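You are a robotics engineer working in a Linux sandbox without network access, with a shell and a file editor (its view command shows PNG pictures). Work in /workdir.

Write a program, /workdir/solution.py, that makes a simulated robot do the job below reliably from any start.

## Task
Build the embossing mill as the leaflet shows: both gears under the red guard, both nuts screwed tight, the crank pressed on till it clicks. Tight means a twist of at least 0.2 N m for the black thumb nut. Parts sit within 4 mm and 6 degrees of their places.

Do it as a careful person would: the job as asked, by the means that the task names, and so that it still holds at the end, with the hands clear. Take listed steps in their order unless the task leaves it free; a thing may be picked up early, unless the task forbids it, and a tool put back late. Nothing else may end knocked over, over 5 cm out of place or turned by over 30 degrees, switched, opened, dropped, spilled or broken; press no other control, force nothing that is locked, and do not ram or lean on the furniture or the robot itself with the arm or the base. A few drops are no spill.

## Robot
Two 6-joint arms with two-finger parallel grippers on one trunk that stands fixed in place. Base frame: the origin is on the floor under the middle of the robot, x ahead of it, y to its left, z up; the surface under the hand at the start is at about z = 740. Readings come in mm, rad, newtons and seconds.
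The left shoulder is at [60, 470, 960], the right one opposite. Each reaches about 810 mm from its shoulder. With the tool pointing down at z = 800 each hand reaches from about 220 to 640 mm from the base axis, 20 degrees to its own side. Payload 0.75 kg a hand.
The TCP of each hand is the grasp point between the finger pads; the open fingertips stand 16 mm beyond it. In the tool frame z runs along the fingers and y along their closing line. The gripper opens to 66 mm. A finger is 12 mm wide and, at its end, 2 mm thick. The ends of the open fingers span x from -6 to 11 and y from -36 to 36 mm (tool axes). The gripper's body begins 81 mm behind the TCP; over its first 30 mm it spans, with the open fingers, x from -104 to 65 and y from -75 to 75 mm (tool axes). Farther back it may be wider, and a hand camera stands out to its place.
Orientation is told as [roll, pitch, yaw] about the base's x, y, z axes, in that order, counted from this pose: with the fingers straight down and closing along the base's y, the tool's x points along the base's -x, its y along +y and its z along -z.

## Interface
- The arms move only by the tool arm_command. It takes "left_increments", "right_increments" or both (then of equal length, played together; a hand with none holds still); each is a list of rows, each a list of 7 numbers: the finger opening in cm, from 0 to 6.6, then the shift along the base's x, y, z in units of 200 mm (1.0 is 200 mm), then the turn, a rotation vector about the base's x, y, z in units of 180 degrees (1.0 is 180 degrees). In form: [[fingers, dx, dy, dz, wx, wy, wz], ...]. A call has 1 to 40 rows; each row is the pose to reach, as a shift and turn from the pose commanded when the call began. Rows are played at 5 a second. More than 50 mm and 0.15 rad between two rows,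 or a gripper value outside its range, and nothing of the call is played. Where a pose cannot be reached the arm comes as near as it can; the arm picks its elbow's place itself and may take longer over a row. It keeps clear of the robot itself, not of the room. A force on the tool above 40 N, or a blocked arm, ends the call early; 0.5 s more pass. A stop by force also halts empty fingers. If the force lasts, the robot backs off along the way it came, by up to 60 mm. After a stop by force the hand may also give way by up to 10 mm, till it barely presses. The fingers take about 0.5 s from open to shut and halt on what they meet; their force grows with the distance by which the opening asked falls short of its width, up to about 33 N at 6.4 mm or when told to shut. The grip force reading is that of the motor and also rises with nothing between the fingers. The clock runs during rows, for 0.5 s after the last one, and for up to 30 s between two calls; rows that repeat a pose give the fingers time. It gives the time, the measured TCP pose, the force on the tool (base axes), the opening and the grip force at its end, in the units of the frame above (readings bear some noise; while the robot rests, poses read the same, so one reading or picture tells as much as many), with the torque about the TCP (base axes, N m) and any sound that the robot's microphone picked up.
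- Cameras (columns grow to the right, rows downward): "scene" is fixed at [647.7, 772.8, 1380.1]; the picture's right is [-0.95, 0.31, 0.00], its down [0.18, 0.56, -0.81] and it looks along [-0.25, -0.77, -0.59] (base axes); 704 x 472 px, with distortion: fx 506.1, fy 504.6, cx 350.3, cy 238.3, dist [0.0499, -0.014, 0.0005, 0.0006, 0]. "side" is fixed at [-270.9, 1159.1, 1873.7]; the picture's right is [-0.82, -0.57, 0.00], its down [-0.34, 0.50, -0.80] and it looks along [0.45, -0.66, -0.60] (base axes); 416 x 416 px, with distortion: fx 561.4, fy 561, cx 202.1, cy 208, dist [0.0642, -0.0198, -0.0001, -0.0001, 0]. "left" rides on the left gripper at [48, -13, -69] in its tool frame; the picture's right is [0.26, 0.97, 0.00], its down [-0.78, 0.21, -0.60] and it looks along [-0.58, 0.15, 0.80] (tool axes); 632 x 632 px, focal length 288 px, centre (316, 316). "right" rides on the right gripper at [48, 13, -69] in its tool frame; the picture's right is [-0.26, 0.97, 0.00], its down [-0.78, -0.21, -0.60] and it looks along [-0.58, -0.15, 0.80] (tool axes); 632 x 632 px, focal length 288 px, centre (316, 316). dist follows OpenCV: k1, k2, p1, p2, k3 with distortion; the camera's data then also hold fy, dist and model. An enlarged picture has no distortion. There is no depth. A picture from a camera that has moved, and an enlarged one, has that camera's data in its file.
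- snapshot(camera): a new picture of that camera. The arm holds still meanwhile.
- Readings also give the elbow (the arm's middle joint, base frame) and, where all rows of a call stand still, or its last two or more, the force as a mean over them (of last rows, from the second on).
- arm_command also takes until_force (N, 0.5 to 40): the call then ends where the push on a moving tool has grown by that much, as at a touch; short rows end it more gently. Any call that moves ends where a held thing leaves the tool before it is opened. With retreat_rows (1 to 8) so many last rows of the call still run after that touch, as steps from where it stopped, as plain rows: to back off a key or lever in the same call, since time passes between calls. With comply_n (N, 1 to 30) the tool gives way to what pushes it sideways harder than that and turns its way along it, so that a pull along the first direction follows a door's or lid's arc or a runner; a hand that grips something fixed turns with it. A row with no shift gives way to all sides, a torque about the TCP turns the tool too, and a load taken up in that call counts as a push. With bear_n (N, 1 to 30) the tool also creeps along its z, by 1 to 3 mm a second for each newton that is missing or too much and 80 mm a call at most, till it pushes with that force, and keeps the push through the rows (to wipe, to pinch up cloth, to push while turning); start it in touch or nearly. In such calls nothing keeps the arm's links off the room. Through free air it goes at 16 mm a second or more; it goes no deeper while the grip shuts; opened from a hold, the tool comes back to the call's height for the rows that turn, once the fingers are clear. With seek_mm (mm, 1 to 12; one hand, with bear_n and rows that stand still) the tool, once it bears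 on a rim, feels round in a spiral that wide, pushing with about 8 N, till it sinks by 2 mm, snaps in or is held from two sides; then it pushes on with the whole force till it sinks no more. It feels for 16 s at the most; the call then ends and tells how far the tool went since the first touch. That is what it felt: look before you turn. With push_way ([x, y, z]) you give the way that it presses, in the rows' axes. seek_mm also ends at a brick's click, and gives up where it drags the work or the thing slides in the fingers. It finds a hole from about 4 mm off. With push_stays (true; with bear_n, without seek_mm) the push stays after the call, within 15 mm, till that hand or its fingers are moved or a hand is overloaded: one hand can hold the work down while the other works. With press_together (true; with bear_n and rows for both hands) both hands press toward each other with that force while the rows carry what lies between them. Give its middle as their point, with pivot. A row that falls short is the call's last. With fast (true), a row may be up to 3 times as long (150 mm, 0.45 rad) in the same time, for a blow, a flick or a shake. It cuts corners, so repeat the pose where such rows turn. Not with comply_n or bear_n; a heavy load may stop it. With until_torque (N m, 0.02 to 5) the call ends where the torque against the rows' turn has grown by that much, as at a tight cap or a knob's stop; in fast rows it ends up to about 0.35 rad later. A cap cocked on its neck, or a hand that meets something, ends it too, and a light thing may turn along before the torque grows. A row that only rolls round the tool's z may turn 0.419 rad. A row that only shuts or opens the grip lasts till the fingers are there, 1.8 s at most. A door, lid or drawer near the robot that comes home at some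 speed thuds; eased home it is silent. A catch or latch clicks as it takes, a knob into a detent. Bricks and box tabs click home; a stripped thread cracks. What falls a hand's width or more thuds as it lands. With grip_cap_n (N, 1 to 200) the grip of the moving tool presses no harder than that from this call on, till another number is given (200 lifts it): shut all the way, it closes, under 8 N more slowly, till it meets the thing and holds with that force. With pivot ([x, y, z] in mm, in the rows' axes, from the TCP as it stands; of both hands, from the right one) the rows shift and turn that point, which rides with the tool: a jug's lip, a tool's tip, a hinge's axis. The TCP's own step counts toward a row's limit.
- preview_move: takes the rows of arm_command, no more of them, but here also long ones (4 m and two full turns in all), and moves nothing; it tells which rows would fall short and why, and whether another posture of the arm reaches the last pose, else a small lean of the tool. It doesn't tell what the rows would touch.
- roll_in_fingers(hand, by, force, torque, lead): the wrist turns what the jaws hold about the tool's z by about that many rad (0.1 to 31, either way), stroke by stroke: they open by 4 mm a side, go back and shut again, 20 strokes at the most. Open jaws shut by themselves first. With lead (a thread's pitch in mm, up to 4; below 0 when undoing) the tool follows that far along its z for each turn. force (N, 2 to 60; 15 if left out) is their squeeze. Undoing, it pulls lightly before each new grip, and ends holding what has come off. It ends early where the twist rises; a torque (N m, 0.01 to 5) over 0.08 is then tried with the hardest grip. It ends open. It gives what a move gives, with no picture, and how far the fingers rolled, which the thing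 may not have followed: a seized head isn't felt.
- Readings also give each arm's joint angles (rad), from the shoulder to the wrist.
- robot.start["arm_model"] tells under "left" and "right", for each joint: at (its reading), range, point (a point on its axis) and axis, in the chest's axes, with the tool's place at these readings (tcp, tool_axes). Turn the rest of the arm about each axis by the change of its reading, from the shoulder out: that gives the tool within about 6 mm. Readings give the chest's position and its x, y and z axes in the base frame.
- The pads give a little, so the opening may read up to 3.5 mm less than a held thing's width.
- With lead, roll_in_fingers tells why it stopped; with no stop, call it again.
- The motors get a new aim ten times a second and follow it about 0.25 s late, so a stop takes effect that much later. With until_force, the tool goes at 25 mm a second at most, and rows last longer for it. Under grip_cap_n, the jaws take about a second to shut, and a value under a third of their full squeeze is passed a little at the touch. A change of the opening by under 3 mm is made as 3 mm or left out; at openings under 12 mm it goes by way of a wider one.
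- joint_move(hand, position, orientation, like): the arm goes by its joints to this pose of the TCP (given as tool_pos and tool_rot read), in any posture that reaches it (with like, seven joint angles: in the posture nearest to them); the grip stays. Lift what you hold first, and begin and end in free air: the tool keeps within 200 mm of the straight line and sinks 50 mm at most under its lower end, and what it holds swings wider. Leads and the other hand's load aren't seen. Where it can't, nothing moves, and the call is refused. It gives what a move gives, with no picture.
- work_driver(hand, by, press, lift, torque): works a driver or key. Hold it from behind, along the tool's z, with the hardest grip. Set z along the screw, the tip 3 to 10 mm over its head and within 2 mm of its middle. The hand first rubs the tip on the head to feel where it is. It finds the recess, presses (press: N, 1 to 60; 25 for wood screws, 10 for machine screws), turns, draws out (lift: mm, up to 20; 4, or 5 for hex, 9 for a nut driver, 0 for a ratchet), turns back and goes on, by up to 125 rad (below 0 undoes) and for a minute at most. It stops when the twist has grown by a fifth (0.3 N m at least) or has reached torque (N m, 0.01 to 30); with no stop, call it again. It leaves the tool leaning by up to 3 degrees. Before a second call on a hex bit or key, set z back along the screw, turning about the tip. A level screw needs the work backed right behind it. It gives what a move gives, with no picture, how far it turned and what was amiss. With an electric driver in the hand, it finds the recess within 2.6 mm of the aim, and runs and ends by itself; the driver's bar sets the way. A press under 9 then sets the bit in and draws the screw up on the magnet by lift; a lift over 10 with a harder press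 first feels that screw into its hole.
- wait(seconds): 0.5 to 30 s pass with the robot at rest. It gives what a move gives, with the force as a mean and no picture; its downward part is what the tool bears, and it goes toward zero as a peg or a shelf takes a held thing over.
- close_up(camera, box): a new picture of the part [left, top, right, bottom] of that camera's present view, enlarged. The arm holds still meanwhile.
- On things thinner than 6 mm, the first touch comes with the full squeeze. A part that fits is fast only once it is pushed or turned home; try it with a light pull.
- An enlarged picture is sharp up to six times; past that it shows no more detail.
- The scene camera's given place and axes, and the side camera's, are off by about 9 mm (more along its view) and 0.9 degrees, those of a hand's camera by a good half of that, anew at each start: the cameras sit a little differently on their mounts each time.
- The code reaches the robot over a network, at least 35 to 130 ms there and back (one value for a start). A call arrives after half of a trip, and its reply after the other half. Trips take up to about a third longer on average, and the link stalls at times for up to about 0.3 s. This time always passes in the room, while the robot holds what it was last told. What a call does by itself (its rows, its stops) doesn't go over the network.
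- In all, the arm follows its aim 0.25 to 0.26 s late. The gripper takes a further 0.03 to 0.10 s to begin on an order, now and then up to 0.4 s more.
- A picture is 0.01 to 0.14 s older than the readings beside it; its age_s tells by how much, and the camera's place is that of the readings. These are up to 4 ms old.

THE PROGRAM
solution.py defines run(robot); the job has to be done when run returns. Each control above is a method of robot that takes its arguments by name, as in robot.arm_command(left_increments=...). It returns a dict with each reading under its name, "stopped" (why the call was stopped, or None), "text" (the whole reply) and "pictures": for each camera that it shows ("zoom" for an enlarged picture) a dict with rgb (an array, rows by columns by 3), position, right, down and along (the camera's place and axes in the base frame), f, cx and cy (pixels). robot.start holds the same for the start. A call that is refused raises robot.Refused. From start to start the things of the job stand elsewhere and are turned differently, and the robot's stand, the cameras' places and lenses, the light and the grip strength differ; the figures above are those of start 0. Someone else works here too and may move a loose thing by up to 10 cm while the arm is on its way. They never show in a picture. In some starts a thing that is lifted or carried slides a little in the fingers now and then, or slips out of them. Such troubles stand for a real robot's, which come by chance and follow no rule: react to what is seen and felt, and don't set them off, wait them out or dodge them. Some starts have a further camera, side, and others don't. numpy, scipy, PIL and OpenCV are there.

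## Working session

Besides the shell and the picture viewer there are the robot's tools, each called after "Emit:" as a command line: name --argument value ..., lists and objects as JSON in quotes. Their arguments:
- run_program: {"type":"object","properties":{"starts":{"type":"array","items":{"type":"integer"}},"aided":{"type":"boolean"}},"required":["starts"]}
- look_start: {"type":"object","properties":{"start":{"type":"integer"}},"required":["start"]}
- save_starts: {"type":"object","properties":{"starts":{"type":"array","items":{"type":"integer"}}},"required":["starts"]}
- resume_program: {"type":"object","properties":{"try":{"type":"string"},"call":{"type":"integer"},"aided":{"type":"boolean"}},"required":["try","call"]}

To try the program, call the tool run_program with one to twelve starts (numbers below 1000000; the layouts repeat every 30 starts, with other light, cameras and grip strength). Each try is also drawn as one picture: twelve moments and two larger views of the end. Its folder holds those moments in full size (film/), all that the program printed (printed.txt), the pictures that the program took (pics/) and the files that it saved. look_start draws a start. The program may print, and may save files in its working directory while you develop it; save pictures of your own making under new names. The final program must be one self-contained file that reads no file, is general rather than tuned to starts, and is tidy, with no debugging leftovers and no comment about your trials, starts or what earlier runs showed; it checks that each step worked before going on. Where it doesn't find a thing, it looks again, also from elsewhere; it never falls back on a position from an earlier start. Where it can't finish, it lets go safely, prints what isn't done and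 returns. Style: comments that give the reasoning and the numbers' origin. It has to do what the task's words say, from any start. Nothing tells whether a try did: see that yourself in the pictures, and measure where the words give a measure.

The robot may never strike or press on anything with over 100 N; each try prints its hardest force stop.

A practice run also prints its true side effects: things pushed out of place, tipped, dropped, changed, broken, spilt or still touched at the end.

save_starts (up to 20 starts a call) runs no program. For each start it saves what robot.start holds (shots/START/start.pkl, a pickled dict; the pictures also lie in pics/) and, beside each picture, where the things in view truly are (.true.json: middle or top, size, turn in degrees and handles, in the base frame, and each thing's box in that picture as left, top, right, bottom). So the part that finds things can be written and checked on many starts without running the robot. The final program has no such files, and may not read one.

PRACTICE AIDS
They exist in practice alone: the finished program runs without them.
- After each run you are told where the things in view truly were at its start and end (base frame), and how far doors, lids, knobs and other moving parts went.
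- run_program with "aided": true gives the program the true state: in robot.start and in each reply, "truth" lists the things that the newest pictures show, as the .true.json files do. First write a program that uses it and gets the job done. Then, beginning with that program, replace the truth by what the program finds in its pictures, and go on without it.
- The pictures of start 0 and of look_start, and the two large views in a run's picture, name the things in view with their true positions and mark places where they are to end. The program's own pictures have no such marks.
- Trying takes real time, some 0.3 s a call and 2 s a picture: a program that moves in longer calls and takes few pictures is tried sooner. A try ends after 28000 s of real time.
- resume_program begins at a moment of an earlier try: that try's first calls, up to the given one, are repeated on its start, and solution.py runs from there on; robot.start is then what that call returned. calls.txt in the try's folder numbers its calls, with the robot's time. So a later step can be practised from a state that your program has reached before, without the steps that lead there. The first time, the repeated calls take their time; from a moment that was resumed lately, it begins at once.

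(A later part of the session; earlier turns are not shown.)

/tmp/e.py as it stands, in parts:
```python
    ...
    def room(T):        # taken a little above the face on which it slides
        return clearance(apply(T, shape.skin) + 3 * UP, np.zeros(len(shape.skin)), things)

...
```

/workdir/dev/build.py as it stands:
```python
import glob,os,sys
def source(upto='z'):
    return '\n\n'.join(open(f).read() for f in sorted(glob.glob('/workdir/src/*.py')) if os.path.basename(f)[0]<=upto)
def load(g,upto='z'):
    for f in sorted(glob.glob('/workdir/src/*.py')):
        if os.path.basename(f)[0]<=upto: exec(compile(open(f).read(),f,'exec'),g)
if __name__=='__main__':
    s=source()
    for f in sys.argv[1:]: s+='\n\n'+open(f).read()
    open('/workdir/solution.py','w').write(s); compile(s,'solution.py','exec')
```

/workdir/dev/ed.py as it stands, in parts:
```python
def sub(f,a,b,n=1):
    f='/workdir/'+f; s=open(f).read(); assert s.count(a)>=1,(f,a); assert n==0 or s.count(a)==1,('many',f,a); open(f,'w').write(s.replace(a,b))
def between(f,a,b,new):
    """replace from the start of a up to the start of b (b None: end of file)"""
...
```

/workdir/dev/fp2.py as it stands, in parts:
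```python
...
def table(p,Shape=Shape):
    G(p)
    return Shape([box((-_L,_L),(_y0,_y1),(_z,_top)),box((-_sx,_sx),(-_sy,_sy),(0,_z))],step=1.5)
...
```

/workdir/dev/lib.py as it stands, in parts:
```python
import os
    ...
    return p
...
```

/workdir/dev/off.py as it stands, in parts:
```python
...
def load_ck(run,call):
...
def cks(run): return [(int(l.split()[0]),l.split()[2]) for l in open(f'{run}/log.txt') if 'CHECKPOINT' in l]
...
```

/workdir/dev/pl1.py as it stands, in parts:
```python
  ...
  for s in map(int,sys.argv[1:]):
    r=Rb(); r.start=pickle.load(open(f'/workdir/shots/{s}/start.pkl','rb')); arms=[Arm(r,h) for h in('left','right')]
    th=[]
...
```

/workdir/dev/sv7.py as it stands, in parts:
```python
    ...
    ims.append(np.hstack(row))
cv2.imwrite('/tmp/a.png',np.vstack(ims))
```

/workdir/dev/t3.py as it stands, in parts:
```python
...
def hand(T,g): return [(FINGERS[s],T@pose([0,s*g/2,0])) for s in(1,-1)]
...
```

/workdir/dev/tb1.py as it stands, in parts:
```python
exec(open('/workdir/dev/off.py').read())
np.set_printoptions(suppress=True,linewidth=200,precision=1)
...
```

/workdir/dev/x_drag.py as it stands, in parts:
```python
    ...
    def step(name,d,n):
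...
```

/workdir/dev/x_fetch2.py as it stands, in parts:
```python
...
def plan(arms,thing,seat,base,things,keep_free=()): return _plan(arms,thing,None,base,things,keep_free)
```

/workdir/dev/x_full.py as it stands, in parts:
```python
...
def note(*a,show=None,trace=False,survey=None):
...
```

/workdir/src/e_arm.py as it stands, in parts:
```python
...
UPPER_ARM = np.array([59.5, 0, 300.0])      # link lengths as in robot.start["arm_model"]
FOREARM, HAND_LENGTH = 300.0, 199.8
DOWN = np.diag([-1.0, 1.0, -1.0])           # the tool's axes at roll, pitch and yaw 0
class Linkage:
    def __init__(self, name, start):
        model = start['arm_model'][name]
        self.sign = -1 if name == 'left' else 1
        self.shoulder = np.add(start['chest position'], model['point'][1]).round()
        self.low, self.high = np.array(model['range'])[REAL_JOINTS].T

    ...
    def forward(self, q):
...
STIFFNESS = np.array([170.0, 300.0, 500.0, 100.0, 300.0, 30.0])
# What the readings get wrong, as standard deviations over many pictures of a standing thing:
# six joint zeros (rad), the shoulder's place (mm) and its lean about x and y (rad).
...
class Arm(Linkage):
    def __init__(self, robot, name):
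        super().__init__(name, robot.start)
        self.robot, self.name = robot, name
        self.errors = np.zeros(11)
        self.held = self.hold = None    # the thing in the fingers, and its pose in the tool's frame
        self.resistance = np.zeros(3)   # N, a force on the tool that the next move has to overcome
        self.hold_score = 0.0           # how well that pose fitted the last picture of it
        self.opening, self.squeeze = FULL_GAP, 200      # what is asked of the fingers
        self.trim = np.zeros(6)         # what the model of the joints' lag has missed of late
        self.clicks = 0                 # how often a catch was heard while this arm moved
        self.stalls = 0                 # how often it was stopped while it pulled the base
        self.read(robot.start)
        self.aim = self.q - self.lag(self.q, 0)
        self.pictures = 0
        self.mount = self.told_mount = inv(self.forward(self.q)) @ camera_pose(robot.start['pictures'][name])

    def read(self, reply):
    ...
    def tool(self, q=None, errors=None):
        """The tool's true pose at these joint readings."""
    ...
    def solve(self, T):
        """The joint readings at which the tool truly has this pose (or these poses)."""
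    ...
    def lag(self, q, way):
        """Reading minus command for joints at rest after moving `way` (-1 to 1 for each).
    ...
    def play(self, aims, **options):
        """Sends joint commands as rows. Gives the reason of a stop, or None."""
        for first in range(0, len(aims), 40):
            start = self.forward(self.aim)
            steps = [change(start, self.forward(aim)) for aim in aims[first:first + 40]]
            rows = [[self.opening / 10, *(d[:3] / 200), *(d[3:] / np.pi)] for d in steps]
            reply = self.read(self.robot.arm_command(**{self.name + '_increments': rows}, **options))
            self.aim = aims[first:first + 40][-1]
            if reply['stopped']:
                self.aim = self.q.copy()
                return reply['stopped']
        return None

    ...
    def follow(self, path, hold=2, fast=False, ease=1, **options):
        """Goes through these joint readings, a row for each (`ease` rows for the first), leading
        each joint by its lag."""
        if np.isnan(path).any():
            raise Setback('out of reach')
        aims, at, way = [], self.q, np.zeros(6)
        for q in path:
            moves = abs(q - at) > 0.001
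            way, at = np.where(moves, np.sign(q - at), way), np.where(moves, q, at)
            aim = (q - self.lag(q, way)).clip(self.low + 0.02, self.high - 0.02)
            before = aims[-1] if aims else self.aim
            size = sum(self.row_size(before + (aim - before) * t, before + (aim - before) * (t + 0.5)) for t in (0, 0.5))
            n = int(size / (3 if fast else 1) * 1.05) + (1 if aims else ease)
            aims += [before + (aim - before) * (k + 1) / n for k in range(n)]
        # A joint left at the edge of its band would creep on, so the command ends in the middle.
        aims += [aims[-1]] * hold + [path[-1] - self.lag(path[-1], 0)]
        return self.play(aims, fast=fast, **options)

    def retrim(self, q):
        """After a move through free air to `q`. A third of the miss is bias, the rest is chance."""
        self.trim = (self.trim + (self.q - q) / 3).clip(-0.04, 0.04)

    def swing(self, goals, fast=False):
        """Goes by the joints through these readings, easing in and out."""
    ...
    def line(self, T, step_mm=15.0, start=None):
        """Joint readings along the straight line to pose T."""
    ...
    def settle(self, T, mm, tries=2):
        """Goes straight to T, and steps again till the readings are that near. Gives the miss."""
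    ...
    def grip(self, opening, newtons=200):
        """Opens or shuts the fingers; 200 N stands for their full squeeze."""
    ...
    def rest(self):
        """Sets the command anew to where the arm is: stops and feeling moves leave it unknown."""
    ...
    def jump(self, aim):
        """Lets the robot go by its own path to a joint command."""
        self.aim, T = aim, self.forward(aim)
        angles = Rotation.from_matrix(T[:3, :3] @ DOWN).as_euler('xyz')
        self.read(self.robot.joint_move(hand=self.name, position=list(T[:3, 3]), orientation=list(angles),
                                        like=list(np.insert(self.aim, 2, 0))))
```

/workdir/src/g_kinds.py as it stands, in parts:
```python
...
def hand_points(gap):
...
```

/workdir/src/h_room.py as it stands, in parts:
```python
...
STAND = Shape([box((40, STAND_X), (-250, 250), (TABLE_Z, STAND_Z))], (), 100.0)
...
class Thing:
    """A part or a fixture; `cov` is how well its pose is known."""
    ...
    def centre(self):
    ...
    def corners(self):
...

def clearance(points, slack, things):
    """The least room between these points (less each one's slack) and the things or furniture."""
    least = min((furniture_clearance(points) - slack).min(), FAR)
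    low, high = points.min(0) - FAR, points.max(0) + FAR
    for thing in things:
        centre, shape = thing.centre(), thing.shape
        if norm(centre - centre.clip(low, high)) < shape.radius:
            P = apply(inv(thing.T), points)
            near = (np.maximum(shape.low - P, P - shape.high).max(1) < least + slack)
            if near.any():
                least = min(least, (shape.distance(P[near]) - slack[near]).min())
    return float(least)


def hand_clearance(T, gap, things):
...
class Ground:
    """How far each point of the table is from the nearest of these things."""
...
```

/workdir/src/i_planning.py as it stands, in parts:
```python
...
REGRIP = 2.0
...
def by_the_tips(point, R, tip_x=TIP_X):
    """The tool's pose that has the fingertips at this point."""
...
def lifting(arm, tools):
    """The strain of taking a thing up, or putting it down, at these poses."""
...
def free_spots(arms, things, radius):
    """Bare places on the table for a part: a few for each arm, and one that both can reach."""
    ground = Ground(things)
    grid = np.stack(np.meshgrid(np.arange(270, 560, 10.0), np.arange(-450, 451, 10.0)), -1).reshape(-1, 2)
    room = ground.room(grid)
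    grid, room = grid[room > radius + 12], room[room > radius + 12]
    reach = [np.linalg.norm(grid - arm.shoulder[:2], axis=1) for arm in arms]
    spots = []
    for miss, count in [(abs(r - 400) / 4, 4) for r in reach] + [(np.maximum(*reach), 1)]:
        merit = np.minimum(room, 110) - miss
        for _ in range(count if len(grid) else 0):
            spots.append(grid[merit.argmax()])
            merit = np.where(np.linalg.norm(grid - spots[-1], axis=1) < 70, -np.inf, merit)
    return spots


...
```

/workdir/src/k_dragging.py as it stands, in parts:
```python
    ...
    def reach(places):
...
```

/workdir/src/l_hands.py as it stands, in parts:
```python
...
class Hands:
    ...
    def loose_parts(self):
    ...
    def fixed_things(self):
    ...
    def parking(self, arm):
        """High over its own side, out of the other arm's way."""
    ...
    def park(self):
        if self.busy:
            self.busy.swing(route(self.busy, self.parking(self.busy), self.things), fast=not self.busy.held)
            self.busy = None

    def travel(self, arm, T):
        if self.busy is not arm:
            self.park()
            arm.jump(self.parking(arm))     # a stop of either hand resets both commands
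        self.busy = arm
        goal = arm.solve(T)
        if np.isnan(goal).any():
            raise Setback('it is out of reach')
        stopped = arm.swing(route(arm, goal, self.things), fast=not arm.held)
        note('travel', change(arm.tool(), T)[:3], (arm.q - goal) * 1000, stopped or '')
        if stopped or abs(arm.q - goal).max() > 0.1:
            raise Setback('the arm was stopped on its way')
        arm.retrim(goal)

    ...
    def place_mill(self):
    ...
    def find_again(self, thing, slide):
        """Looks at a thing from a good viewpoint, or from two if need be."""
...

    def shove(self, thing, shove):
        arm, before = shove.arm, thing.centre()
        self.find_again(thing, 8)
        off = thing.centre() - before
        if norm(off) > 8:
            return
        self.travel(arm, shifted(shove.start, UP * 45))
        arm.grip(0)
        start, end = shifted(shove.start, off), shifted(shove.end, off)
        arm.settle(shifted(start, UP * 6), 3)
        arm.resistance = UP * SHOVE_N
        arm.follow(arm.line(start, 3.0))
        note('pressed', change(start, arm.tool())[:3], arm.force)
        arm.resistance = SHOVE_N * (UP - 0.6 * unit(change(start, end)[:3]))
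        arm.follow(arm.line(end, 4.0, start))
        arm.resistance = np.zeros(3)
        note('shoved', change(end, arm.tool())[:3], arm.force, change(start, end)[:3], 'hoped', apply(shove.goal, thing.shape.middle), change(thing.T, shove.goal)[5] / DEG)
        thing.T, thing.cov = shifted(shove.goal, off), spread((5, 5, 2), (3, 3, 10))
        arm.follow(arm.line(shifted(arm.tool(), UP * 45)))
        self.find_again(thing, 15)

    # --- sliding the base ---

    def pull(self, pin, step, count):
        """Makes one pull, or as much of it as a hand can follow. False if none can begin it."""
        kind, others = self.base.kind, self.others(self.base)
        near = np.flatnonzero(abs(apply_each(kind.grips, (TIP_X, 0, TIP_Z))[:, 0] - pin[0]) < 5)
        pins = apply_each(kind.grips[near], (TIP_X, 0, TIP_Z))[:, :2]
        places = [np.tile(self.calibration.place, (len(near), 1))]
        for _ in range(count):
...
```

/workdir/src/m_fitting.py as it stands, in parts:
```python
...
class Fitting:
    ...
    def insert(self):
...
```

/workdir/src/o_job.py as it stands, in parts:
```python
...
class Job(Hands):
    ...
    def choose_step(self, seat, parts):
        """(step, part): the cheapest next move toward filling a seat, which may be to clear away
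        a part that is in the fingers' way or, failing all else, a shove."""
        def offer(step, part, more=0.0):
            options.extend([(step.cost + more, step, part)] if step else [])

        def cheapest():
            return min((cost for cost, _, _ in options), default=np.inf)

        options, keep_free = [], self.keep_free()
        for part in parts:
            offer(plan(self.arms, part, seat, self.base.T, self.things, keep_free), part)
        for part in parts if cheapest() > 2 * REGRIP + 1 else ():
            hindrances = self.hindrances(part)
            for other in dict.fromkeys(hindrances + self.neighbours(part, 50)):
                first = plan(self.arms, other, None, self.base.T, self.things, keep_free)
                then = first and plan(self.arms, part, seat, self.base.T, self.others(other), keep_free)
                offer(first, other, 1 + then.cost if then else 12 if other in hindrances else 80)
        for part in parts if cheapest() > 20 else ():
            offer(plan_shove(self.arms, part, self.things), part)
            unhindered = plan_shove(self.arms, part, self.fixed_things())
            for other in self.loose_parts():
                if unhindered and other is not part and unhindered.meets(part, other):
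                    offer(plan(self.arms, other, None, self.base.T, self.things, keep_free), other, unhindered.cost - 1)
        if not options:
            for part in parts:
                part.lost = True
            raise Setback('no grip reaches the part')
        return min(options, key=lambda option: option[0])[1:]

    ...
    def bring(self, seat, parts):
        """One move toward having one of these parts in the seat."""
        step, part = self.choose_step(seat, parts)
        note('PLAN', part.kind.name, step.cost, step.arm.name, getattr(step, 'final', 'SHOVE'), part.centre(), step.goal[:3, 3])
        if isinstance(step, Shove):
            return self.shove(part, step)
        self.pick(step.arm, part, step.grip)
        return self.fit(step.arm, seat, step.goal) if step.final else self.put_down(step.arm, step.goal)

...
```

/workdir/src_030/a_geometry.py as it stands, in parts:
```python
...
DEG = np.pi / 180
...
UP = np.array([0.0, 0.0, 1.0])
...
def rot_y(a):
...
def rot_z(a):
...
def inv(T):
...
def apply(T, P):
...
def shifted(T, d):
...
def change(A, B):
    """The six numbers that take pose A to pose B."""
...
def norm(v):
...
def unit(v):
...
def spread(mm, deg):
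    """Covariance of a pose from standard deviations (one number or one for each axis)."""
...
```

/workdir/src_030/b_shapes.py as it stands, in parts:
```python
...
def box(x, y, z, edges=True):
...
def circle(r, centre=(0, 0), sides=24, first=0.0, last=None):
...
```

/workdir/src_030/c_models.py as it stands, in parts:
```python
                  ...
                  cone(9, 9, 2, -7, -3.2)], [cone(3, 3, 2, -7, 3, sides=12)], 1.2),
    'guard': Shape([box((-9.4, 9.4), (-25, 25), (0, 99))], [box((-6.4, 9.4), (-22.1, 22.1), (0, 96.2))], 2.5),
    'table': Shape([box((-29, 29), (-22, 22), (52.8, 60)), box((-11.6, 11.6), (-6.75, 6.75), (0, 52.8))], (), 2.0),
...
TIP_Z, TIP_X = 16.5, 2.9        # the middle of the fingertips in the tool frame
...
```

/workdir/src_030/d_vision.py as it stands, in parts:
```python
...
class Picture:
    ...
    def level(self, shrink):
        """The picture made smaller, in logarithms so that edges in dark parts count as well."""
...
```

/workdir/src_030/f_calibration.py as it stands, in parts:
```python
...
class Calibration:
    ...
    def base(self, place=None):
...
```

```bash
cd /workdir && cp src/k_shoving.py dev/k_shoving_turn.txt && cat > src/k_shoving.py <<'EOF'
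# ----------------------------------------------------------------------------------------
# A part may lie so that no grip reaches it. The shut fingertips can still bear on its top, from
# any side, and shove it nearer: they grip better than the table does. Their push far outweighs
# the part, so the friction centres right under them, and it follows them without turning.
# ----------------------------------------------------------------------------------------

SHOVE_N = 8.0


class Shove:
    """The tool's pose as it bears on the part, and its move from there."""

    def __init__(self, cost, arm, start, move):
        self.cost, self.arm, self.start, self.move = cost, arm, start, move

    def meets(self, thing, other):
        """Whether the hand or the shoved thing would come nearer to the other than to the table."""
        points = np.vstack([apply(self.start, hand_points(0)), apply(thing.T, thing.shape.skin) + 6 * UP])
        points = np.vstack([points + self.move * t for t in (0, 0.5, 1)])
        return clearance(points, np.zeros(len(points)), [other]) < clearance(points, np.zeros(len(points)), [])


def bearing_points(thing):
    """A few points of its top that lie 8 mm, or else 4, within a face that is about level."""
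    low, high = thing.corners().min(0) - 4, thing.corners().max(0) + 4
    cells = np.mgrid[low[0]:high[0]:2, low[1]:high[1]:2, low[2]:high[2]:0.5].transpose(1, 2, 3, 0)
    inside = np.array([thing.shape.distance(apply(inv(thing.T), row.reshape(-1, 3))) < 0 for row in cells])
    tops = cells[:, :, 0].copy()
    tops[..., 2] = heights = (cells[..., 2] * inside.reshape(cells.shape[:3])).max(2)
    for mm in (8, 4):
        rise = cv2.morphologyEx(heights, cv2.MORPH_GRADIENT, np.ones((mm + 1, mm + 1)))
        points = tops[(rise < mm + 0.6) & (heights > 0)]
        if len(points):
            outer = points[(points[:, :2] @ circle(1.0, sides=6).T).argmax(0)]
            return np.vstack([outer, points[np.linalg.norm(points - points.mean(0), axis=1).argmin()]])
    return []


def overreach(arm, tools, shifts):
    """For each shift, by how many mm the best of these poses is too far with the shoulder at its stop."""
    tools = tools[-tools[:, 2, 2] > np.cos(58 * DEG)]
    wrists = tools[:, :3, 3] - HAND_LENGTH * tools[:, :3, 2] - arm.shoulder + shifts[..., None, :]
    elbow = rot_y(arm.high[1] - 0.1) @ UPPER_ARM
    span = np.hypot(np.hypot(wrists[..., 0], wrists[..., 1]) - elbow[0], wrists[..., 2] - elbow[2])
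    return span.min(-1, initial=FOREARM + 200) - FOREARM


def slides(arms, thing, things):
    """The straight moves that the part is free to make, those first that lead on to easy reach."""
    points = apply(thing.T, thing.shape.skin[::4])
    things = [other for other in things if other.kind or (Ground([other]).room(points) == 0).mean() < 0.2]     # not what it lies on
    shifts = np.insert(np.indices((61, 61)).transpose(1, 2, 0) * 6.0 - 180, 2, 0, 2)
    ground = Ground(things)
    crowded = np.array([(6 - ground.room(row[:, None] + points)).clip(0, None).sum(1) for row in shifts])
    distance = np.min([np.linalg.norm(thing.centre() + shifts - arm.shoulder, axis=2) for arm in arms], 0)
    free = (crowded <= crowded[30, 30] * 1.1) & (distance < distance[30, 30] + 15)
    short = np.min([[overreach(arm, thing.T @ thing.kind.grips, row) for row in shifts] for arm in arms], 0)
    here = best = np.where(free, short.clip(-60, None) / 6 + distance / 15, np.inf)
    for _ in range(50):         # the best that can be had from each place on, at 1 for 100 mm of way
        best = np.where(free, np.minimum(best, cv2.erode(best, np.ones((3, 3))) + 0.06), np.inf)
    moves = []
    for way in circle(1.0, sides=36):
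        for cells in range(1, 24):
            at = tuple((30 + cells * way).round().astype(int))
            if not free[at]:
                break
            moves += [(best[at] + here[at] / 10, shifts[at])] if cells % 4 == 3 else []
    return [move for _, move in sorted(moves, key=lambda pair: pair[0])]


def plan_shove(arms, thing, things):
    """The most promising shove that a hand can make, or None."""
    others, hands = [other for other in things if other is not thing], []
    for arm in arms:
        heading = np.arctan2(*(thing.centre() - arm.shoulder)[1::-1])
        turns = [rot_z(heading + side) @ rot_y(-tilt) @ rot_z(roll * np.pi / 2) @ DOWN
                 for tilt, side, roll in itertools.product((0.2, 0.5, 0.7, 0.83, 0.95), (-0.4, 0, 0.4), range(4))]
        tools = np.reshape([by_the_tips(point + (5 * abs(R[2, 0]) + abs(R[2, 1])) * UP, R)      # on their lower corner
                            for point in bearing_points(thing) for R in turns], (-1, 4, 4))
        hands += [(cost, arm, T) for cost, T in zip(lifting(arm, tools), tools)
                  if cost < np.inf and hand_clearance(shifted(T, UP * 5), 0, [thing]) > 2.5 and hand_clearance(T, 0, others) > 2]
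    hands = sorted(hands, key=lambda hand: hand[0])[:30]
    for move in slides(arms, thing, others)[:60]:
        for cost, arm, T in hands:
            if (lifting(arm, shifted(T, move)[None])[0] < cost + 1.5
                    and all(hand_clearance(shifted(T, d), 0, others) > 2 for d in (UP * 45, move / 3, move * 2 / 3, move))):
                return Shove(REGRIP + cost, arm, T, move)
    return None
EOF
python3 - <<'EOF'
import sys; sys.path.insert(0,'/workdir/dev')
from ed import *
sub('c_models.py',"""[box((-6.4, 9.4), (-22.1, 22.1), (0, 96.2))], 2.5),""","""
                   [box((-6.4, 9.4), (-22.1, 22.1), (0, 96.2)), box((-6.4, 40), (-22.1, 22.1), (-30, 96.2), edges=False)], 2.5),""")
EOF
cat dev/ed.py; grep -n "'guard'" -A1 src/c_models.py
```

```text
def sub(f,a,b,n=1):
    f='/workdir/'+f; s=open(f).read(); assert s.count(a)>=1,(f,a); assert n==0 or s.count(a)==1,('many',f,a); open(f,'w').write(s.replace(a,b))
def between(f,a,b,new):
    """replace from the start of a up to the start of b (b None: end of file)"""
    f='/workdir/'+f; s=open(f).read(); assert s.count(a)==1,(f,a,s.count(a)); i=s.index(a); j=s.index(b,i+1) if b else len(s); open(f,'w').write(s[:i]+new+s[j:])
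61:    'guard': Shape([box((-9.4, 9.4), (-25, 25), (0, 99))], [box((-6.4, 9.4), (-22.1, 22.1), (0, 96.2))], 2.5),
62-    'table': Shape([box((-29, 29), (-22, 22), (52.8, 60)), box((-11.6, 11.6), (-6.75, 6.75), (0, 52.8))], (), 2.0),Traceback (most recent call last):
  File "<stdin>", line 3, in <module>
  File "/workdir/dev/ed.py", line 2, in sub
    f='/workdir/'+f; s=open(f).read(); assert s.count(a)>=1,(f,a); assert n==0 or s.count(a)==1,('many',f,a); open(f,'w').write(s.replace(a,b))
                       ~~~~^^^
FileNotFoundError: [Errno 2] No such file or directory: '/workdir/c_models.py'
```

```bash
cd /workdir && python3 - <<'EOF'
import sys; sys.path.insert(0,'/workdir/dev')
from ed import *
sub('src/c_models.py',""" [box((-6.4, 9.4), (-22.1, 22.1), (0, 96.2))], 2.5),""","""
                   [box((-6.4, 9.4), (-22.1, 22.1), (0, 96.2)), box((-6.4, 40), (-22.1, 22.1), (-30, 96.2), edges=False)], 2.5),""")
between('src/l_hands.py',"    def shove(self, thing, shove):","    # --- sliding the base ---","""    def shove(self, thing, shove):
        arm, before = shove.arm, thing.centre()
        self.find_again(thing, 8)
        if norm(thing.centre() - before) > 8:
            return
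        start = shifted(shove.start, thing.centre() - before)
        self.travel(arm, shifted(start, UP * 45))
        arm.grip(0)
        arm.settle(shifted(start, UP * 6), 3)
        arm.resistance = UP * SHOVE_N
        arm.follow(arm.line(start, 3.0))
        note('pressed', change(start, arm.tool())[:3], arm.force)
        arm.resistance = SHOVE_N * (UP - 0.4 * unit(shove.move))
        arm.follow(arm.line(shifted(start, shove.move), 4.0, start))
        arm.resistance = np.zeros(3)
        note('shoved', shove.move, change(start, arm.tool())[:3], arm.force)
        thing.T, thing.cov = shifted(thing.T, change(start, arm.tool())[:3] * (1, 1, 0)), spread((5, 5, 2), (3, 3, 8))
        arm.follow(arm.line(shifted(arm.tool(), UP * 45)))
        self.find_again(thing, 15)

""")
sub('src/l_hands.py',"""            arm.jump(self.parking(arm))     # a stop of either hand resets both commands
        self.busy = arm
""","""            arm.jump(self.parking(arm))     # a stop of either hand resets both commands
        if arm.adrift:
            arm.rest()
        self.busy = arm
""")
sub('src/l_hands.py',"""        if self.busy:
            self.busy.swing(""","""        if self.busy:
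            if self.busy.adrift:
                self.busy.rest()
            self.busy.swing(""")
sub('src/e_arm.py',"""                self.aim = self.q.copy()
""","""                self.aim, self.adrift = self.q.copy(), True
""")
sub('src/e_arm.py',"""        self.aim = self.q - self.lag(self.q, 0)
""","""        self.aim = self.q - self.lag(self.q, 0)
        self.adrift = False             # since a stop, the command is only known to some millimetres
""")
sub('src/e_arm.py',"""        self.aim, T = aim, self.forward(aim)
""","""        self.aim, self.adrift, T = aim, False, self.forward(aim)
""")
sub('src/e_arm.py',"""        self.trim = (self.trim + (self.q - q) / 3).clip(-0.04, 0.04)""","""        if not self.adrift:
            self.trim = (self.trim + (self.q - q) / 3).clip(-0.02, 0.02)""")
sub('src/e_arm.py',"""[path[-1] - self.lag(path[-1], 0)]""","""[(path[-1] - self.lag(path[-1], 0)).clip(self.low + 0.02, self.high - 0.02)]""")
between('src/o_job.py',"        for part in parts if cheapest() > 20 else ():","        if not options:","""        for part in parts if cheapest() > 10 else ():
            shove, unhindered = plan_shove(self.arms, part, self.things), plan_shove(self.arms, part, self.fixed_things())
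            shoved = shove and Thing(part.shape, shifted(part.T, shove.move), part.kind)
            then = shove and plan(self.arms, shoved, seat, self.base.T, self.others(part), keep_free)
            offer(shove, part, min(then.cost, 20) if then else 20)
            for other in self.loose_parts():
                if unhindered and other is not part and unhindered.meets(part, other):
                    offer(plan(self.arms, other, None, self.base.T, self.things, keep_free), other, 15)
""")
sub('src/o_job.py',"""getattr(step, 'final', 'SHOVE'), part.centre(), step.goal[:3, 3])""","""getattr(step, 'final', 'SHOVE'), part.centre(), step.move if isinstance(step, Shove) else step.goal[:3, 3])""")
EOF
grep -n "rest()\|\.aim" src/*.py | grep -v e_arm; cat dev/sh1.py
```

```text
src/l_hands.py:48:                self.busy.rest()
src/l_hands.py:57:            arm.rest()
src/m_fitting.py:63:        arm.rest()
src/n_fastening.py:58:            arm.rest()
src/n_fastening.py:67:            arm.play([arm.aim + np.r_[np.zeros(5), 0.03 * arm.sign]] * 2)
src/n_fastening.py:126:        holder.rest()
src/o_job.py:105:            arm.rest()
exec(open('/workdir/dev/off.py').read())
np.set_printoptions(suppress=True,linewidth=250,precision=0,floatmode='fixed')
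for run,call,name in (('runs/030_start93',628,'guard'),('runs/030_start94',620,'guard'),('runs/030_start101',374,'guard'),('runs/030_start102',844,'table')):
    job=load_ck(run,call); t0=time.time()
    if '93' in run: job.things[-1]=slab((abs(GROUND_POINTS[...,0]-737)<14)&(abs(GROUND_POINTS[...,1])<210),1000,.577)
    seat=next(s for s in job.seats if s.kind.name==name)
    far=max((p for p in job.loose_parts() if p.kind.name==name),key=lambda p:p.centre()[0])
    job.things=[t for t in job.things if not(t.kind is far.kind and t is not far)] if name=='table' else job.things
    for k in range(6):
        t0=time.time()
        try: step,part=job.choose_step(seat,[far])
        except Setback as e: print(e); break
        print(run[-3:],type(step).__name__,part.kind.name,round(step.cost,1),step.arm.name,'part',part.centre(),'->',apply(step.goal,part.shape.middle),round(change(part.T,step.goal)[5]/DEG),round(time.time()-t0,1),'s')
        if isinstance(step,Shove): print('      tips',apply(step.start,(TIP_X,0,TIP_Z)),apply(step.end,(TIP_X,0,TIP_Z)),step.start[:3,2]*10,step.start[:3,0]*10)
        else:
            G=part.T@part.kind.grips[step.grip]; print('      tips',apply(G,(TIP_X,0,TIP_Z)),G[:3,2]*10,G[:3,0]*10,part.kind.widths[step.grip],step.arm.solve(G)*100)
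            if step.final: break
        part.T=shifted(step.goal,UP*(part.centre()[2]-apply(step.goal,part.shape.middle)[2])*isinstance(step,Shove))
```

```bash
cd /workdir && cat > dev/sh2.py <<'EOF'
exec(open('/workdir/dev/off.py').read())
np.set_printoptions(suppress=True,linewidth=250,precision=0,floatmode='fixed')
for run,call,name in (('runs/034_start153',None,'guard'),('runs/034_start154',90,'guard'),('runs/034_start161',77,'guard'),('runs/034_start162',92,'table'),('runs/034_start169',139,'table'),('runs/034_start156',None,'table'),('runs/034_start154',90,'table')):
    job=load_ck(run,call or cks(run)[0][0]); t0=time.time()
    job.calibration.place=job.workplace.copy(); job.place_mill()
    seat=next(s for s in job.seats if s.kind.name==name)
    far=max((p for p in job.loose_parts() if p.kind.name==name),key=lambda p:p.centre()[0])
    job.things=[t for t in job.things if t is far or not t.kind or t.kind.name in (('base','table') if name=='guard' else ('base',))]
    for k in range(6):
        t0=time.time()
        try: step,part=job.choose_step(seat,[far])
        except Setback as e: print(e); break
        goal=shifted(part.T,step.move) if isinstance(step,Shove) else step.goal
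        print(run[-3:],type(step).__name__,part.kind.name,round(step.cost,1),step.arm.name,'part',part.centre(),'->',apply(goal,part.shape.middle),round(time.time()-t0,1),'s',end=' ')
        if isinstance(step,Shove): print('      tips',apply(step.start,(TIP_X,0,TIP_Z)),step.start[:3,2]*10,step.start[:3,0]*10)
        else:
            G=part.T@part.kind.grips[step.grip]; print('      tips',apply(G,(TIP_X,0,TIP_Z)),G[:3,2]*10,part.kind.widths[step.grip],step.arm.solve(G)*100)
            if part is far: break
        part.T=goal
EOF
python3 dev/sh2.py
```

```text
153 Shove guard 2.9 left part [669.  81. 747.] -> [531.  81. 747.] 2.0 s       tips [650. 120. 760.] [ 6. -1. -8.] [ 8. -1.  6.]
153 Step guard 7.4 left part [531.  81. 747.] -> [320. 450. 749.] 1.1 s       tips [535.  41. 746.] [ 1. -6. -8.] 50.0 [ 56. 106.  96.  66.  88. 189.]
154 Step table 2.1 left part [577. 241. 771.] -> [290. 240. 770.] 7.0 s       tips [578. 241. 793.] [  2.   0. -10.] 58.0 [ 45.  84. 111.  -8. 103.  63.]
154 Shove guard 2.5 left part [684. 223. 752.] -> [654. 139. 752.] 3.4 s       tips [656. 193. 764.] [ 4. -2. -9.] [-4. -9. -0.]
154 Shove guard 2.6 left part [654. 139. 752.] -> [534. 211. 752.] 1.8 s       tips [658. 179. 764.] [ 6. -1. -8.] [ 1. 10.  0.]
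154 Shove guard 2.0 left part [534. 211. 752.] -> [426. 301. 752.] 1.9 s       tips [506. 181. 764.] [  2.  -1. -10.] [-9.  5. -2.]
154 Shove guard 2.0 left part [426. 301. 752.] -> [318. 391. 752.] 1.9 s       tips [456. 329. 760.] [  2.  -1. -10.] [-9.  4. -2.]
154 Step guard 6.3 left part [318. 391. 752.] -> [330. 450. 749.] 1.0 s       tips [334. 426. 751.] [ -2.   1. -10.] 50.0 [ 17.  36. 223.  -1.  71. 136.]
161 Step table 2.4 left part [603. 245. 772.] -> [310. 380. 770.] 2.8 s       tips [592. 242. 794.] [  2.   1. -10.] 44.0 [  47.   85.  109.  -18.  104. -232.]
no grip reaches the part
162 Shove table 4.4 left part [771. 283. 750.] -> [747. 421. 750.] 3.4 s       tips [751. 280. 754.] [ 6. -2. -8.] [-7.  2. -6.]
162 Step table 8.3 left part [747. 421. 750.] -> [350. 240. 755.] 1.5 s       tips [754. 422. 749.] [ 6.  1. -8.] 23.3 [  14.  110.   92.  -43.   53. -256.]
169 Shove table 2.8 left part [721. 182. 755.] -> [721. 320. 755.] 3.5 s       tips [696. 177. 759.] [ 6. -3. -8.] [4. 9. 0.]
169 Step table 7.7 left part [721. 320. 755.] -> [300. 240. 760.] 1.4 s       tips [727. 322. 754.] [ 6.  2. -8.] 13.5 [  34.  106.   98.  -67.   58. -206.]
156 Step table 8.3 left part [719. 279. 755.] -> [290. 310. 760.] 1.6 s       tips [731. 298. 781.] [ 5. -4. -8.] 7.2 [ 15. 108.  82.  51.  70. 178.]
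154 Step table 9.0 left part [728. 294. 755.] -> [300. 450. 760.] 1.6 s       tips [735. 295. 754.] [ 6.  1. -8.] 13.5 [  36.  116.   79.  -56.   66. -221.]
```

```bash
cd /workdir && cat > dev/sh3.py <<'EOF'
exec(open('/workdir/dev/off.py').read())
np.set_printoptions(suppress=True,linewidth=250,precision=1,floatmode='fixed')
job=load_ck('runs/034_start161',77); arms=job.arms
thing=next(p for p in job.loose_parts() if p.kind.name=='guard'); others=[t for t in job.things if not t.kind]
print(thing.centre(),bearing_points(thing)); print(slides(arms,thing,others)[:6])
arm=arms[0]; heading = np.arctan2(*(thing.centre() - arm.shoulder)[1::-1])
for point in bearing_points(thing):
  out=[]
  for tilt, side, roll in itertools.product((0.2,0.35, 0.5,0.6, 0.7, 0.83, 0.95), (-0.4, 0, 0.4), range(4)):
    R=rot_z(heading + side) @ rot_y(-tilt) @ rot_z(roll * np.pi / 2) @ DOWN
    T=by_the_tips(point + (5 * abs(R[2, 0]) + abs(R[2, 1])) * UP, R); c=lifting(arm,T[None])[0]
    if c<np.inf: out.append((hand_clearance(shifted(T,UP*5),0,[thing]),hand_clearance(T,0,others),c,tilt,side,roll))
  print(point,np.array(sorted(out)[-3:]))
EOF
python3 dev/sh3.py
```

```text
[708.6 232.3 747.0] [[723.0 247.6 740.4]
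 [723.0 269.6 740.4]
 [697.0 269.6 740.4]
 [693.0 193.6 740.4]
 [693.0 193.6 740.4]
 [719.0 191.6 740.4]
 [709.0 231.6 740.4]]
[array([ 18.0, 114.0,   0.0]), array([ 24.0, 138.0,   0.0]), array([18.0, 90.0,  0.0]), array([ 36.0, 108.0,   0.0]), array([12.0, 66.0,  0.0]), array([ 0.0, 42.0,  0.0])]
[723.0 247.6 740.4] [[ 4.8  0.1  1.9  0.7 -0.4  0.0]
 [ 4.8  0.1  0.8  0.7  0.0  0.0]
 [ 4.8 -4.1  1.1  0.8  0.4  0.0]]
[723.0 269.6 740.4] [[1.2 0.4 0.9 0.7 0.4 2.0]
 [1.3 0.4 0.9 0.7 0.4 0.0]
 [2.3 0.4 1.8 0.6 0.4 0.0]]
[697.0 269.6 740.4] [[-0.9  0.4  0.6  0.5  0.0  0.0]
 [-0.9 -0.3  0.6  0.6  0.4  0.0]
 [-0.8  0.4  1.0  0.5 -0.4  0.0]]
[693.0 193.6 740.4] [[ -1.0   0.4   2.5   0.6   0.4   0.0]
 [ -0.9   0.4   2.6   0.5   0.0   0.0]
 [ -0.9 -12.8   1.0   0.8  -0.4   0.0]]
[693.0 193.6 740.4] [[ -1.0   0.4   2.5   0.6   0.4   0.0]
 [ -0.9   0.4   2.6   0.5   0.0   0.0]
 [ -0.9 -12.8   1.0   0.8  -0.4   0.0]]
[719.0 191.6 740.4] [[  4.8  -3.1   2.0   0.7   0.0   0.0]
 [  4.8 -12.8   2.0   0.8  -0.4   0.0]
 [  4.8  -2.5   2.9   0.8   0.4   0.0]]
[709.0 231.6 740.4] [[3.7 0.4 2.1 0.6 0.4 0.0]
 [3.7 0.4 0.9 0.6 0.0 0.0]
 [4.9 0.4 2.6 0.5 0.0 0.0]]
```

```bash
cd /workdir && python3 - <<'EOF'
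import sys; sys.path.insert(0,'/workdir/dev')
from ed import *
sub('src/k_shoving.py',"""hand_clearance(shifted(T, UP * 5), 0, [thing]) > 2.5 and hand_clearance(T, 0, others) > 2]""","""hand_clearance(shifted(T, UP * 5), 0, others + [thing]) > 3]""")
sub('src/k_shoving.py',"""hand_clearance(shifted(T, d), 0, others) > 2 for d in (UP * 45, move / 3, move * 2 / 3, move))""","""hand_clearance(shifted(T, d + UP * 4), 0, others) > 3 for d in (UP * 40, move / 3, move * 2 / 3, move))""")
EOF
python3 dev/sh2.py 2>&1 | grep ^161; python3 dev/build.py dev/x_full.py && python3 dev/lint.py; rm -rf runs/03[0-3]_*/pics; cp -r src src_035
```

```text
161 Step table 2.4 left part [603. 245. 772.] -> [310. 380. 770.] 5.6 s       tips [592. 242. 794.] [  2.   1. -10.] 44.0 [  47.   85.  109.  -18.  104. -232.]
161 Step table 2.5 left part [677. 373. 772.] -> [390. 450. 770.] 2.7 s       tips [679. 372. 794.] [ 4. -1. -9.] 58.0 [ 13.  85. 113.  10.  76. 278.]
161 Shove guard 2.8 left part [709. 232. 747.] -> [727. 346. 747.] 1.5 s       tips [723. 248. 744.] [ 6. -2. -8.] [-7.  3. -6.]
161 Shove guard 3.6 left part [727. 346. 747.] -> [727. 484. 747.] 1.6 s       tips [737. 306. 744.] [ 6.  1. -8.] [7. 2. 6.]
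161 Shove guard 2.8 left part [727. 484. 747.] -> [589. 508. 747.] 1.6 s       tips [737. 444. 744.] [ 6.  3. -8.] [7. 3. 6.]
161 Step guard 8.4 left part [589. 508. 747.] -> [310. 240. 749.] 0.8 s       tips [587. 471. 742.] [  0.   2. -10.] 50.0 [  10.   86.  127.  -27.  100. -141.]
undefined set()
unknown attrs set()
unused {'SURVEYS'} {'persistent_id', 'persistent_load'}
```

```bash
cd /workdir && cat > dev/tb2.py <<'EOF'
exec(open('/workdir/dev/off.py').read())
tiles=[]
for s in (3,4,11,12,13,14,19,22):
    st=pickle.load(open(f'shots/{s}/start.pkl','rb')); p=st['pictures']['scene']
    xs,ys=np.meshgrid(np.arange(100,950,2.),np.arange(750,-100,-2.)); P=np.stack([xs,ys,0*xs+740],-1)-p['position']
    z=P@p['along']; u=P@p['right']/z; v=P@p['down']/z; r2=u*u+v*v; k=1+p['dist'][0]*r2+p['dist'][1]*r2*r2
    im=cv2.remap(p['rgb'][:,:,::-1].copy(),(u*k*p['f']+p['cx']).astype('f'),(v*k*p['fy']+p['cy']).astype('f'),cv2.INTER_LINEAR)
    for y in (500,600): cv2.line(im,(0,(750-y)//2),(425,(750-y)//2),(0,255,0),1)
    cv2.putText(im,str(s),(5,20),0,.7,(0,255,255),2); tiles.append(im)
cv2.imwrite('/tmp/a.png',np.vstack([np.hstack(tiles[:4]),np.hstack(tiles[4:])]))
EOF
python3 dev/tb2.py
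```

```text
(no output)
```

View /tmp/a.png

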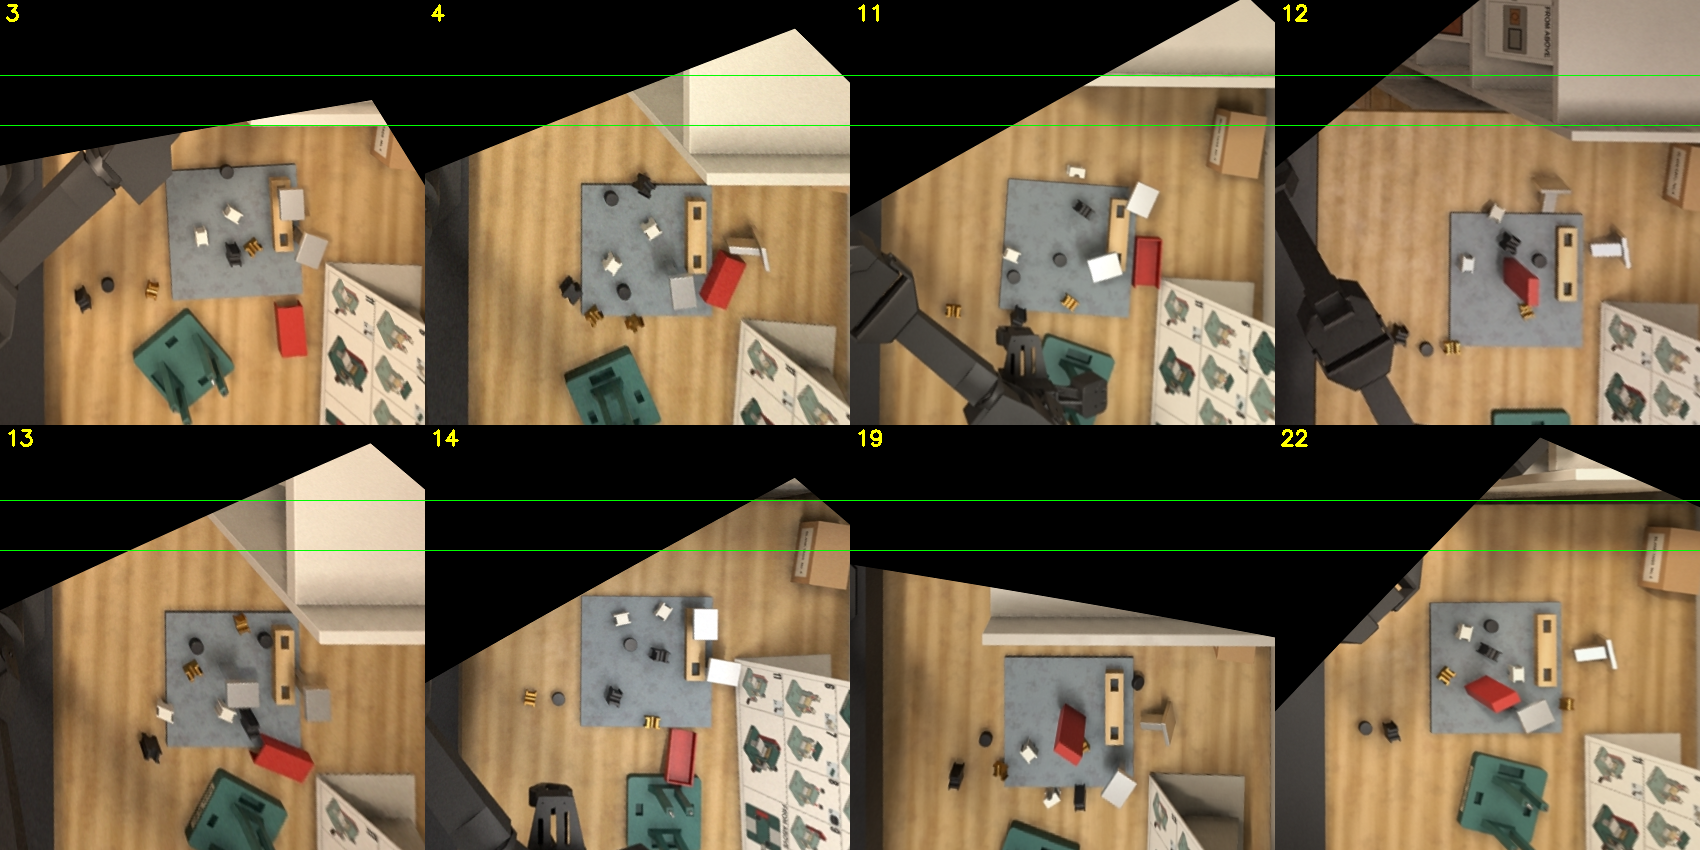

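```bash
cd /workdir && python3 - <<'EOF'
import sys; sys.path.insert(0,'/workdir/dev')
from ed import *
sub('src/h_room.py',"""def clearance(points, slack, things):""","""def on_table(points, things):
    \"\"\"Which points are well within the table, whose left end lies about 200 mm beyond the mats.\"\"\"
    y = np.vstack([thing.corners() for thing in things if not thing.kind] + [STAND.corners])[:, 1]
    return (points[..., 1] < y.max() + 130) & (points[..., 1] > y.min())


def clearance(points, slack, things):""")
sub('src/i_planning.py',"""    room = ground.room(grid)
""","""    room = ground.room(grid) * on_table(grid, things)
""")
sub('src/k_shoving.py',"""    points = apply(thing.T, thing.shape.skin[::4])
    things = [other for other in things if other.kind or (Ground([other]).room(points) == 0).mean() < 0.2]     # not what it lies on
    shifts = np.insert(np.indices((61, 61)).transpose(1, 2, 0) * 6.0 - 180, 2, 0, 2)
    ground = Ground(things)
""","""    points = apply(thing.T, thing.shape.skin[::4])
    shifts = np.insert(np.indices((61, 61)).transpose(1, 2, 0) * 6.0 - 180, 2, 0, 2)
    # A mat's edge stops it, unless it lies on that mat already.
    ground = Ground([other for other in things if other.kind or (Ground([other]).room(points) == 0).mean() < 0.2])
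""")
sub('src/k_shoving.py',"""(distance < distance[30, 30] + 15)
""","""(distance < distance[30, 30] + 15) & on_table(thing.centre() + shifts, things)
""")
EOF
python3 dev/sh2.py 2>&1 | cut -c1-110; python3 dev/build.py dev/x_full.py && python3 dev/lint.py; rm -rf src_035; cp -r src src_035
```

```text
153 Shove guard 2.9 left part [669.  81. 747.] -> [531.  81. 747.] 1.8 s       tips [650. 120. 760.] [ 6. -1. 
153 Step guard 7.4 left part [531.  81. 747.] -> [320. 450. 749.] 1.0 s       tips [535.  41. 746.] [ 1. -6. -
154 Step table 2.1 left part [577. 241. 771.] -> [290. 240. 770.] 6.4 s       tips [578. 241. 793.] [  2.   0.
154 Shove guard 2.5 left part [684. 223. 752.] -> [654. 139. 752.] 3.1 s       tips [656. 193. 764.] [ 4. -2. 
154 Shove guard 2.6 left part [654. 139. 752.] -> [534. 211. 752.] 1.7 s       tips [658. 179. 764.] [ 6. -1. 
154 Shove guard 2.0 left part [534. 211. 752.] -> [426. 301. 752.] 1.7 s       tips [506. 181. 764.] [  2.  -1
154 Shove guard 2.0 left part [426. 301. 752.] -> [318. 391. 752.] 1.8 s       tips [456. 329. 760.] [  2.  -1
154 Step guard 6.3 left part [318. 391. 752.] -> [330. 450. 749.] 0.9 s       tips [334. 426. 751.] [ -2.   1.
161 Step table 2.4 left part [603. 245. 772.] -> [310. 380. 770.] 5.5 s       tips [592. 242. 794.] [  2.   1.
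161 Step table 2.5 left part [677. 373. 772.] -> [390. 450. 770.] 2.2 s       tips [679. 372. 794.] [ 4. -1. -
161 Shove guard 2.8 left part [709. 232. 747.] -> [727. 346. 747.] 1.3 s       tips [723. 248. 744.] [ 6. -2. 
161 Shove guard 3.6 left part [727. 346. 747.] -> [727. 484. 747.] 1.3 s       tips [737. 306. 744.] [ 6.  1. 
161 Shove guard 2.8 left part [727. 484. 747.] -> [589. 508. 747.] 1.3 s       tips [737. 444. 744.] [ 6.  3. 
161 Step guard 8.4 left part [589. 508. 747.] -> [310. 240. 749.] 0.7 s       tips [587. 471. 742.] [  0.   2.
162 Shove table 4.4 left part [771. 283. 750.] -> [747. 421. 750.] 2.7 s       tips [751. 280. 754.] [ 6. -2. 
162 Step table 8.3 left part [747. 421. 750.] -> [350. 240. 755.] 1.3 s       tips [754. 422. 749.] [ 6.  1. -
169 Shove table 2.8 left part [721. 182. 755.] -> [721. 320. 755.] 3.1 s       tips [696. 177. 759.] [ 6. -3. 
169 Step table 7.7 left part [721. 320. 755.] -> [300. 240. 760.] 1.5 s       tips [727. 322. 754.] [ 6.  2. -
156 Step table 8.3 left part [719. 279. 755.] -> [290. 310. 760.] 1.6 s       tips [731. 298. 781.] [ 5. -4. -
154 Step table 9.0 left part [728. 294. 755.] -> [300. 450. 760.] 1.6 s       tips [735. 295. 754.] [ 6.  1. -
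undefined set()
unknown attrs set()
unused {'SURVEYS'} {'persistent_load', 'persistent_id'}
```

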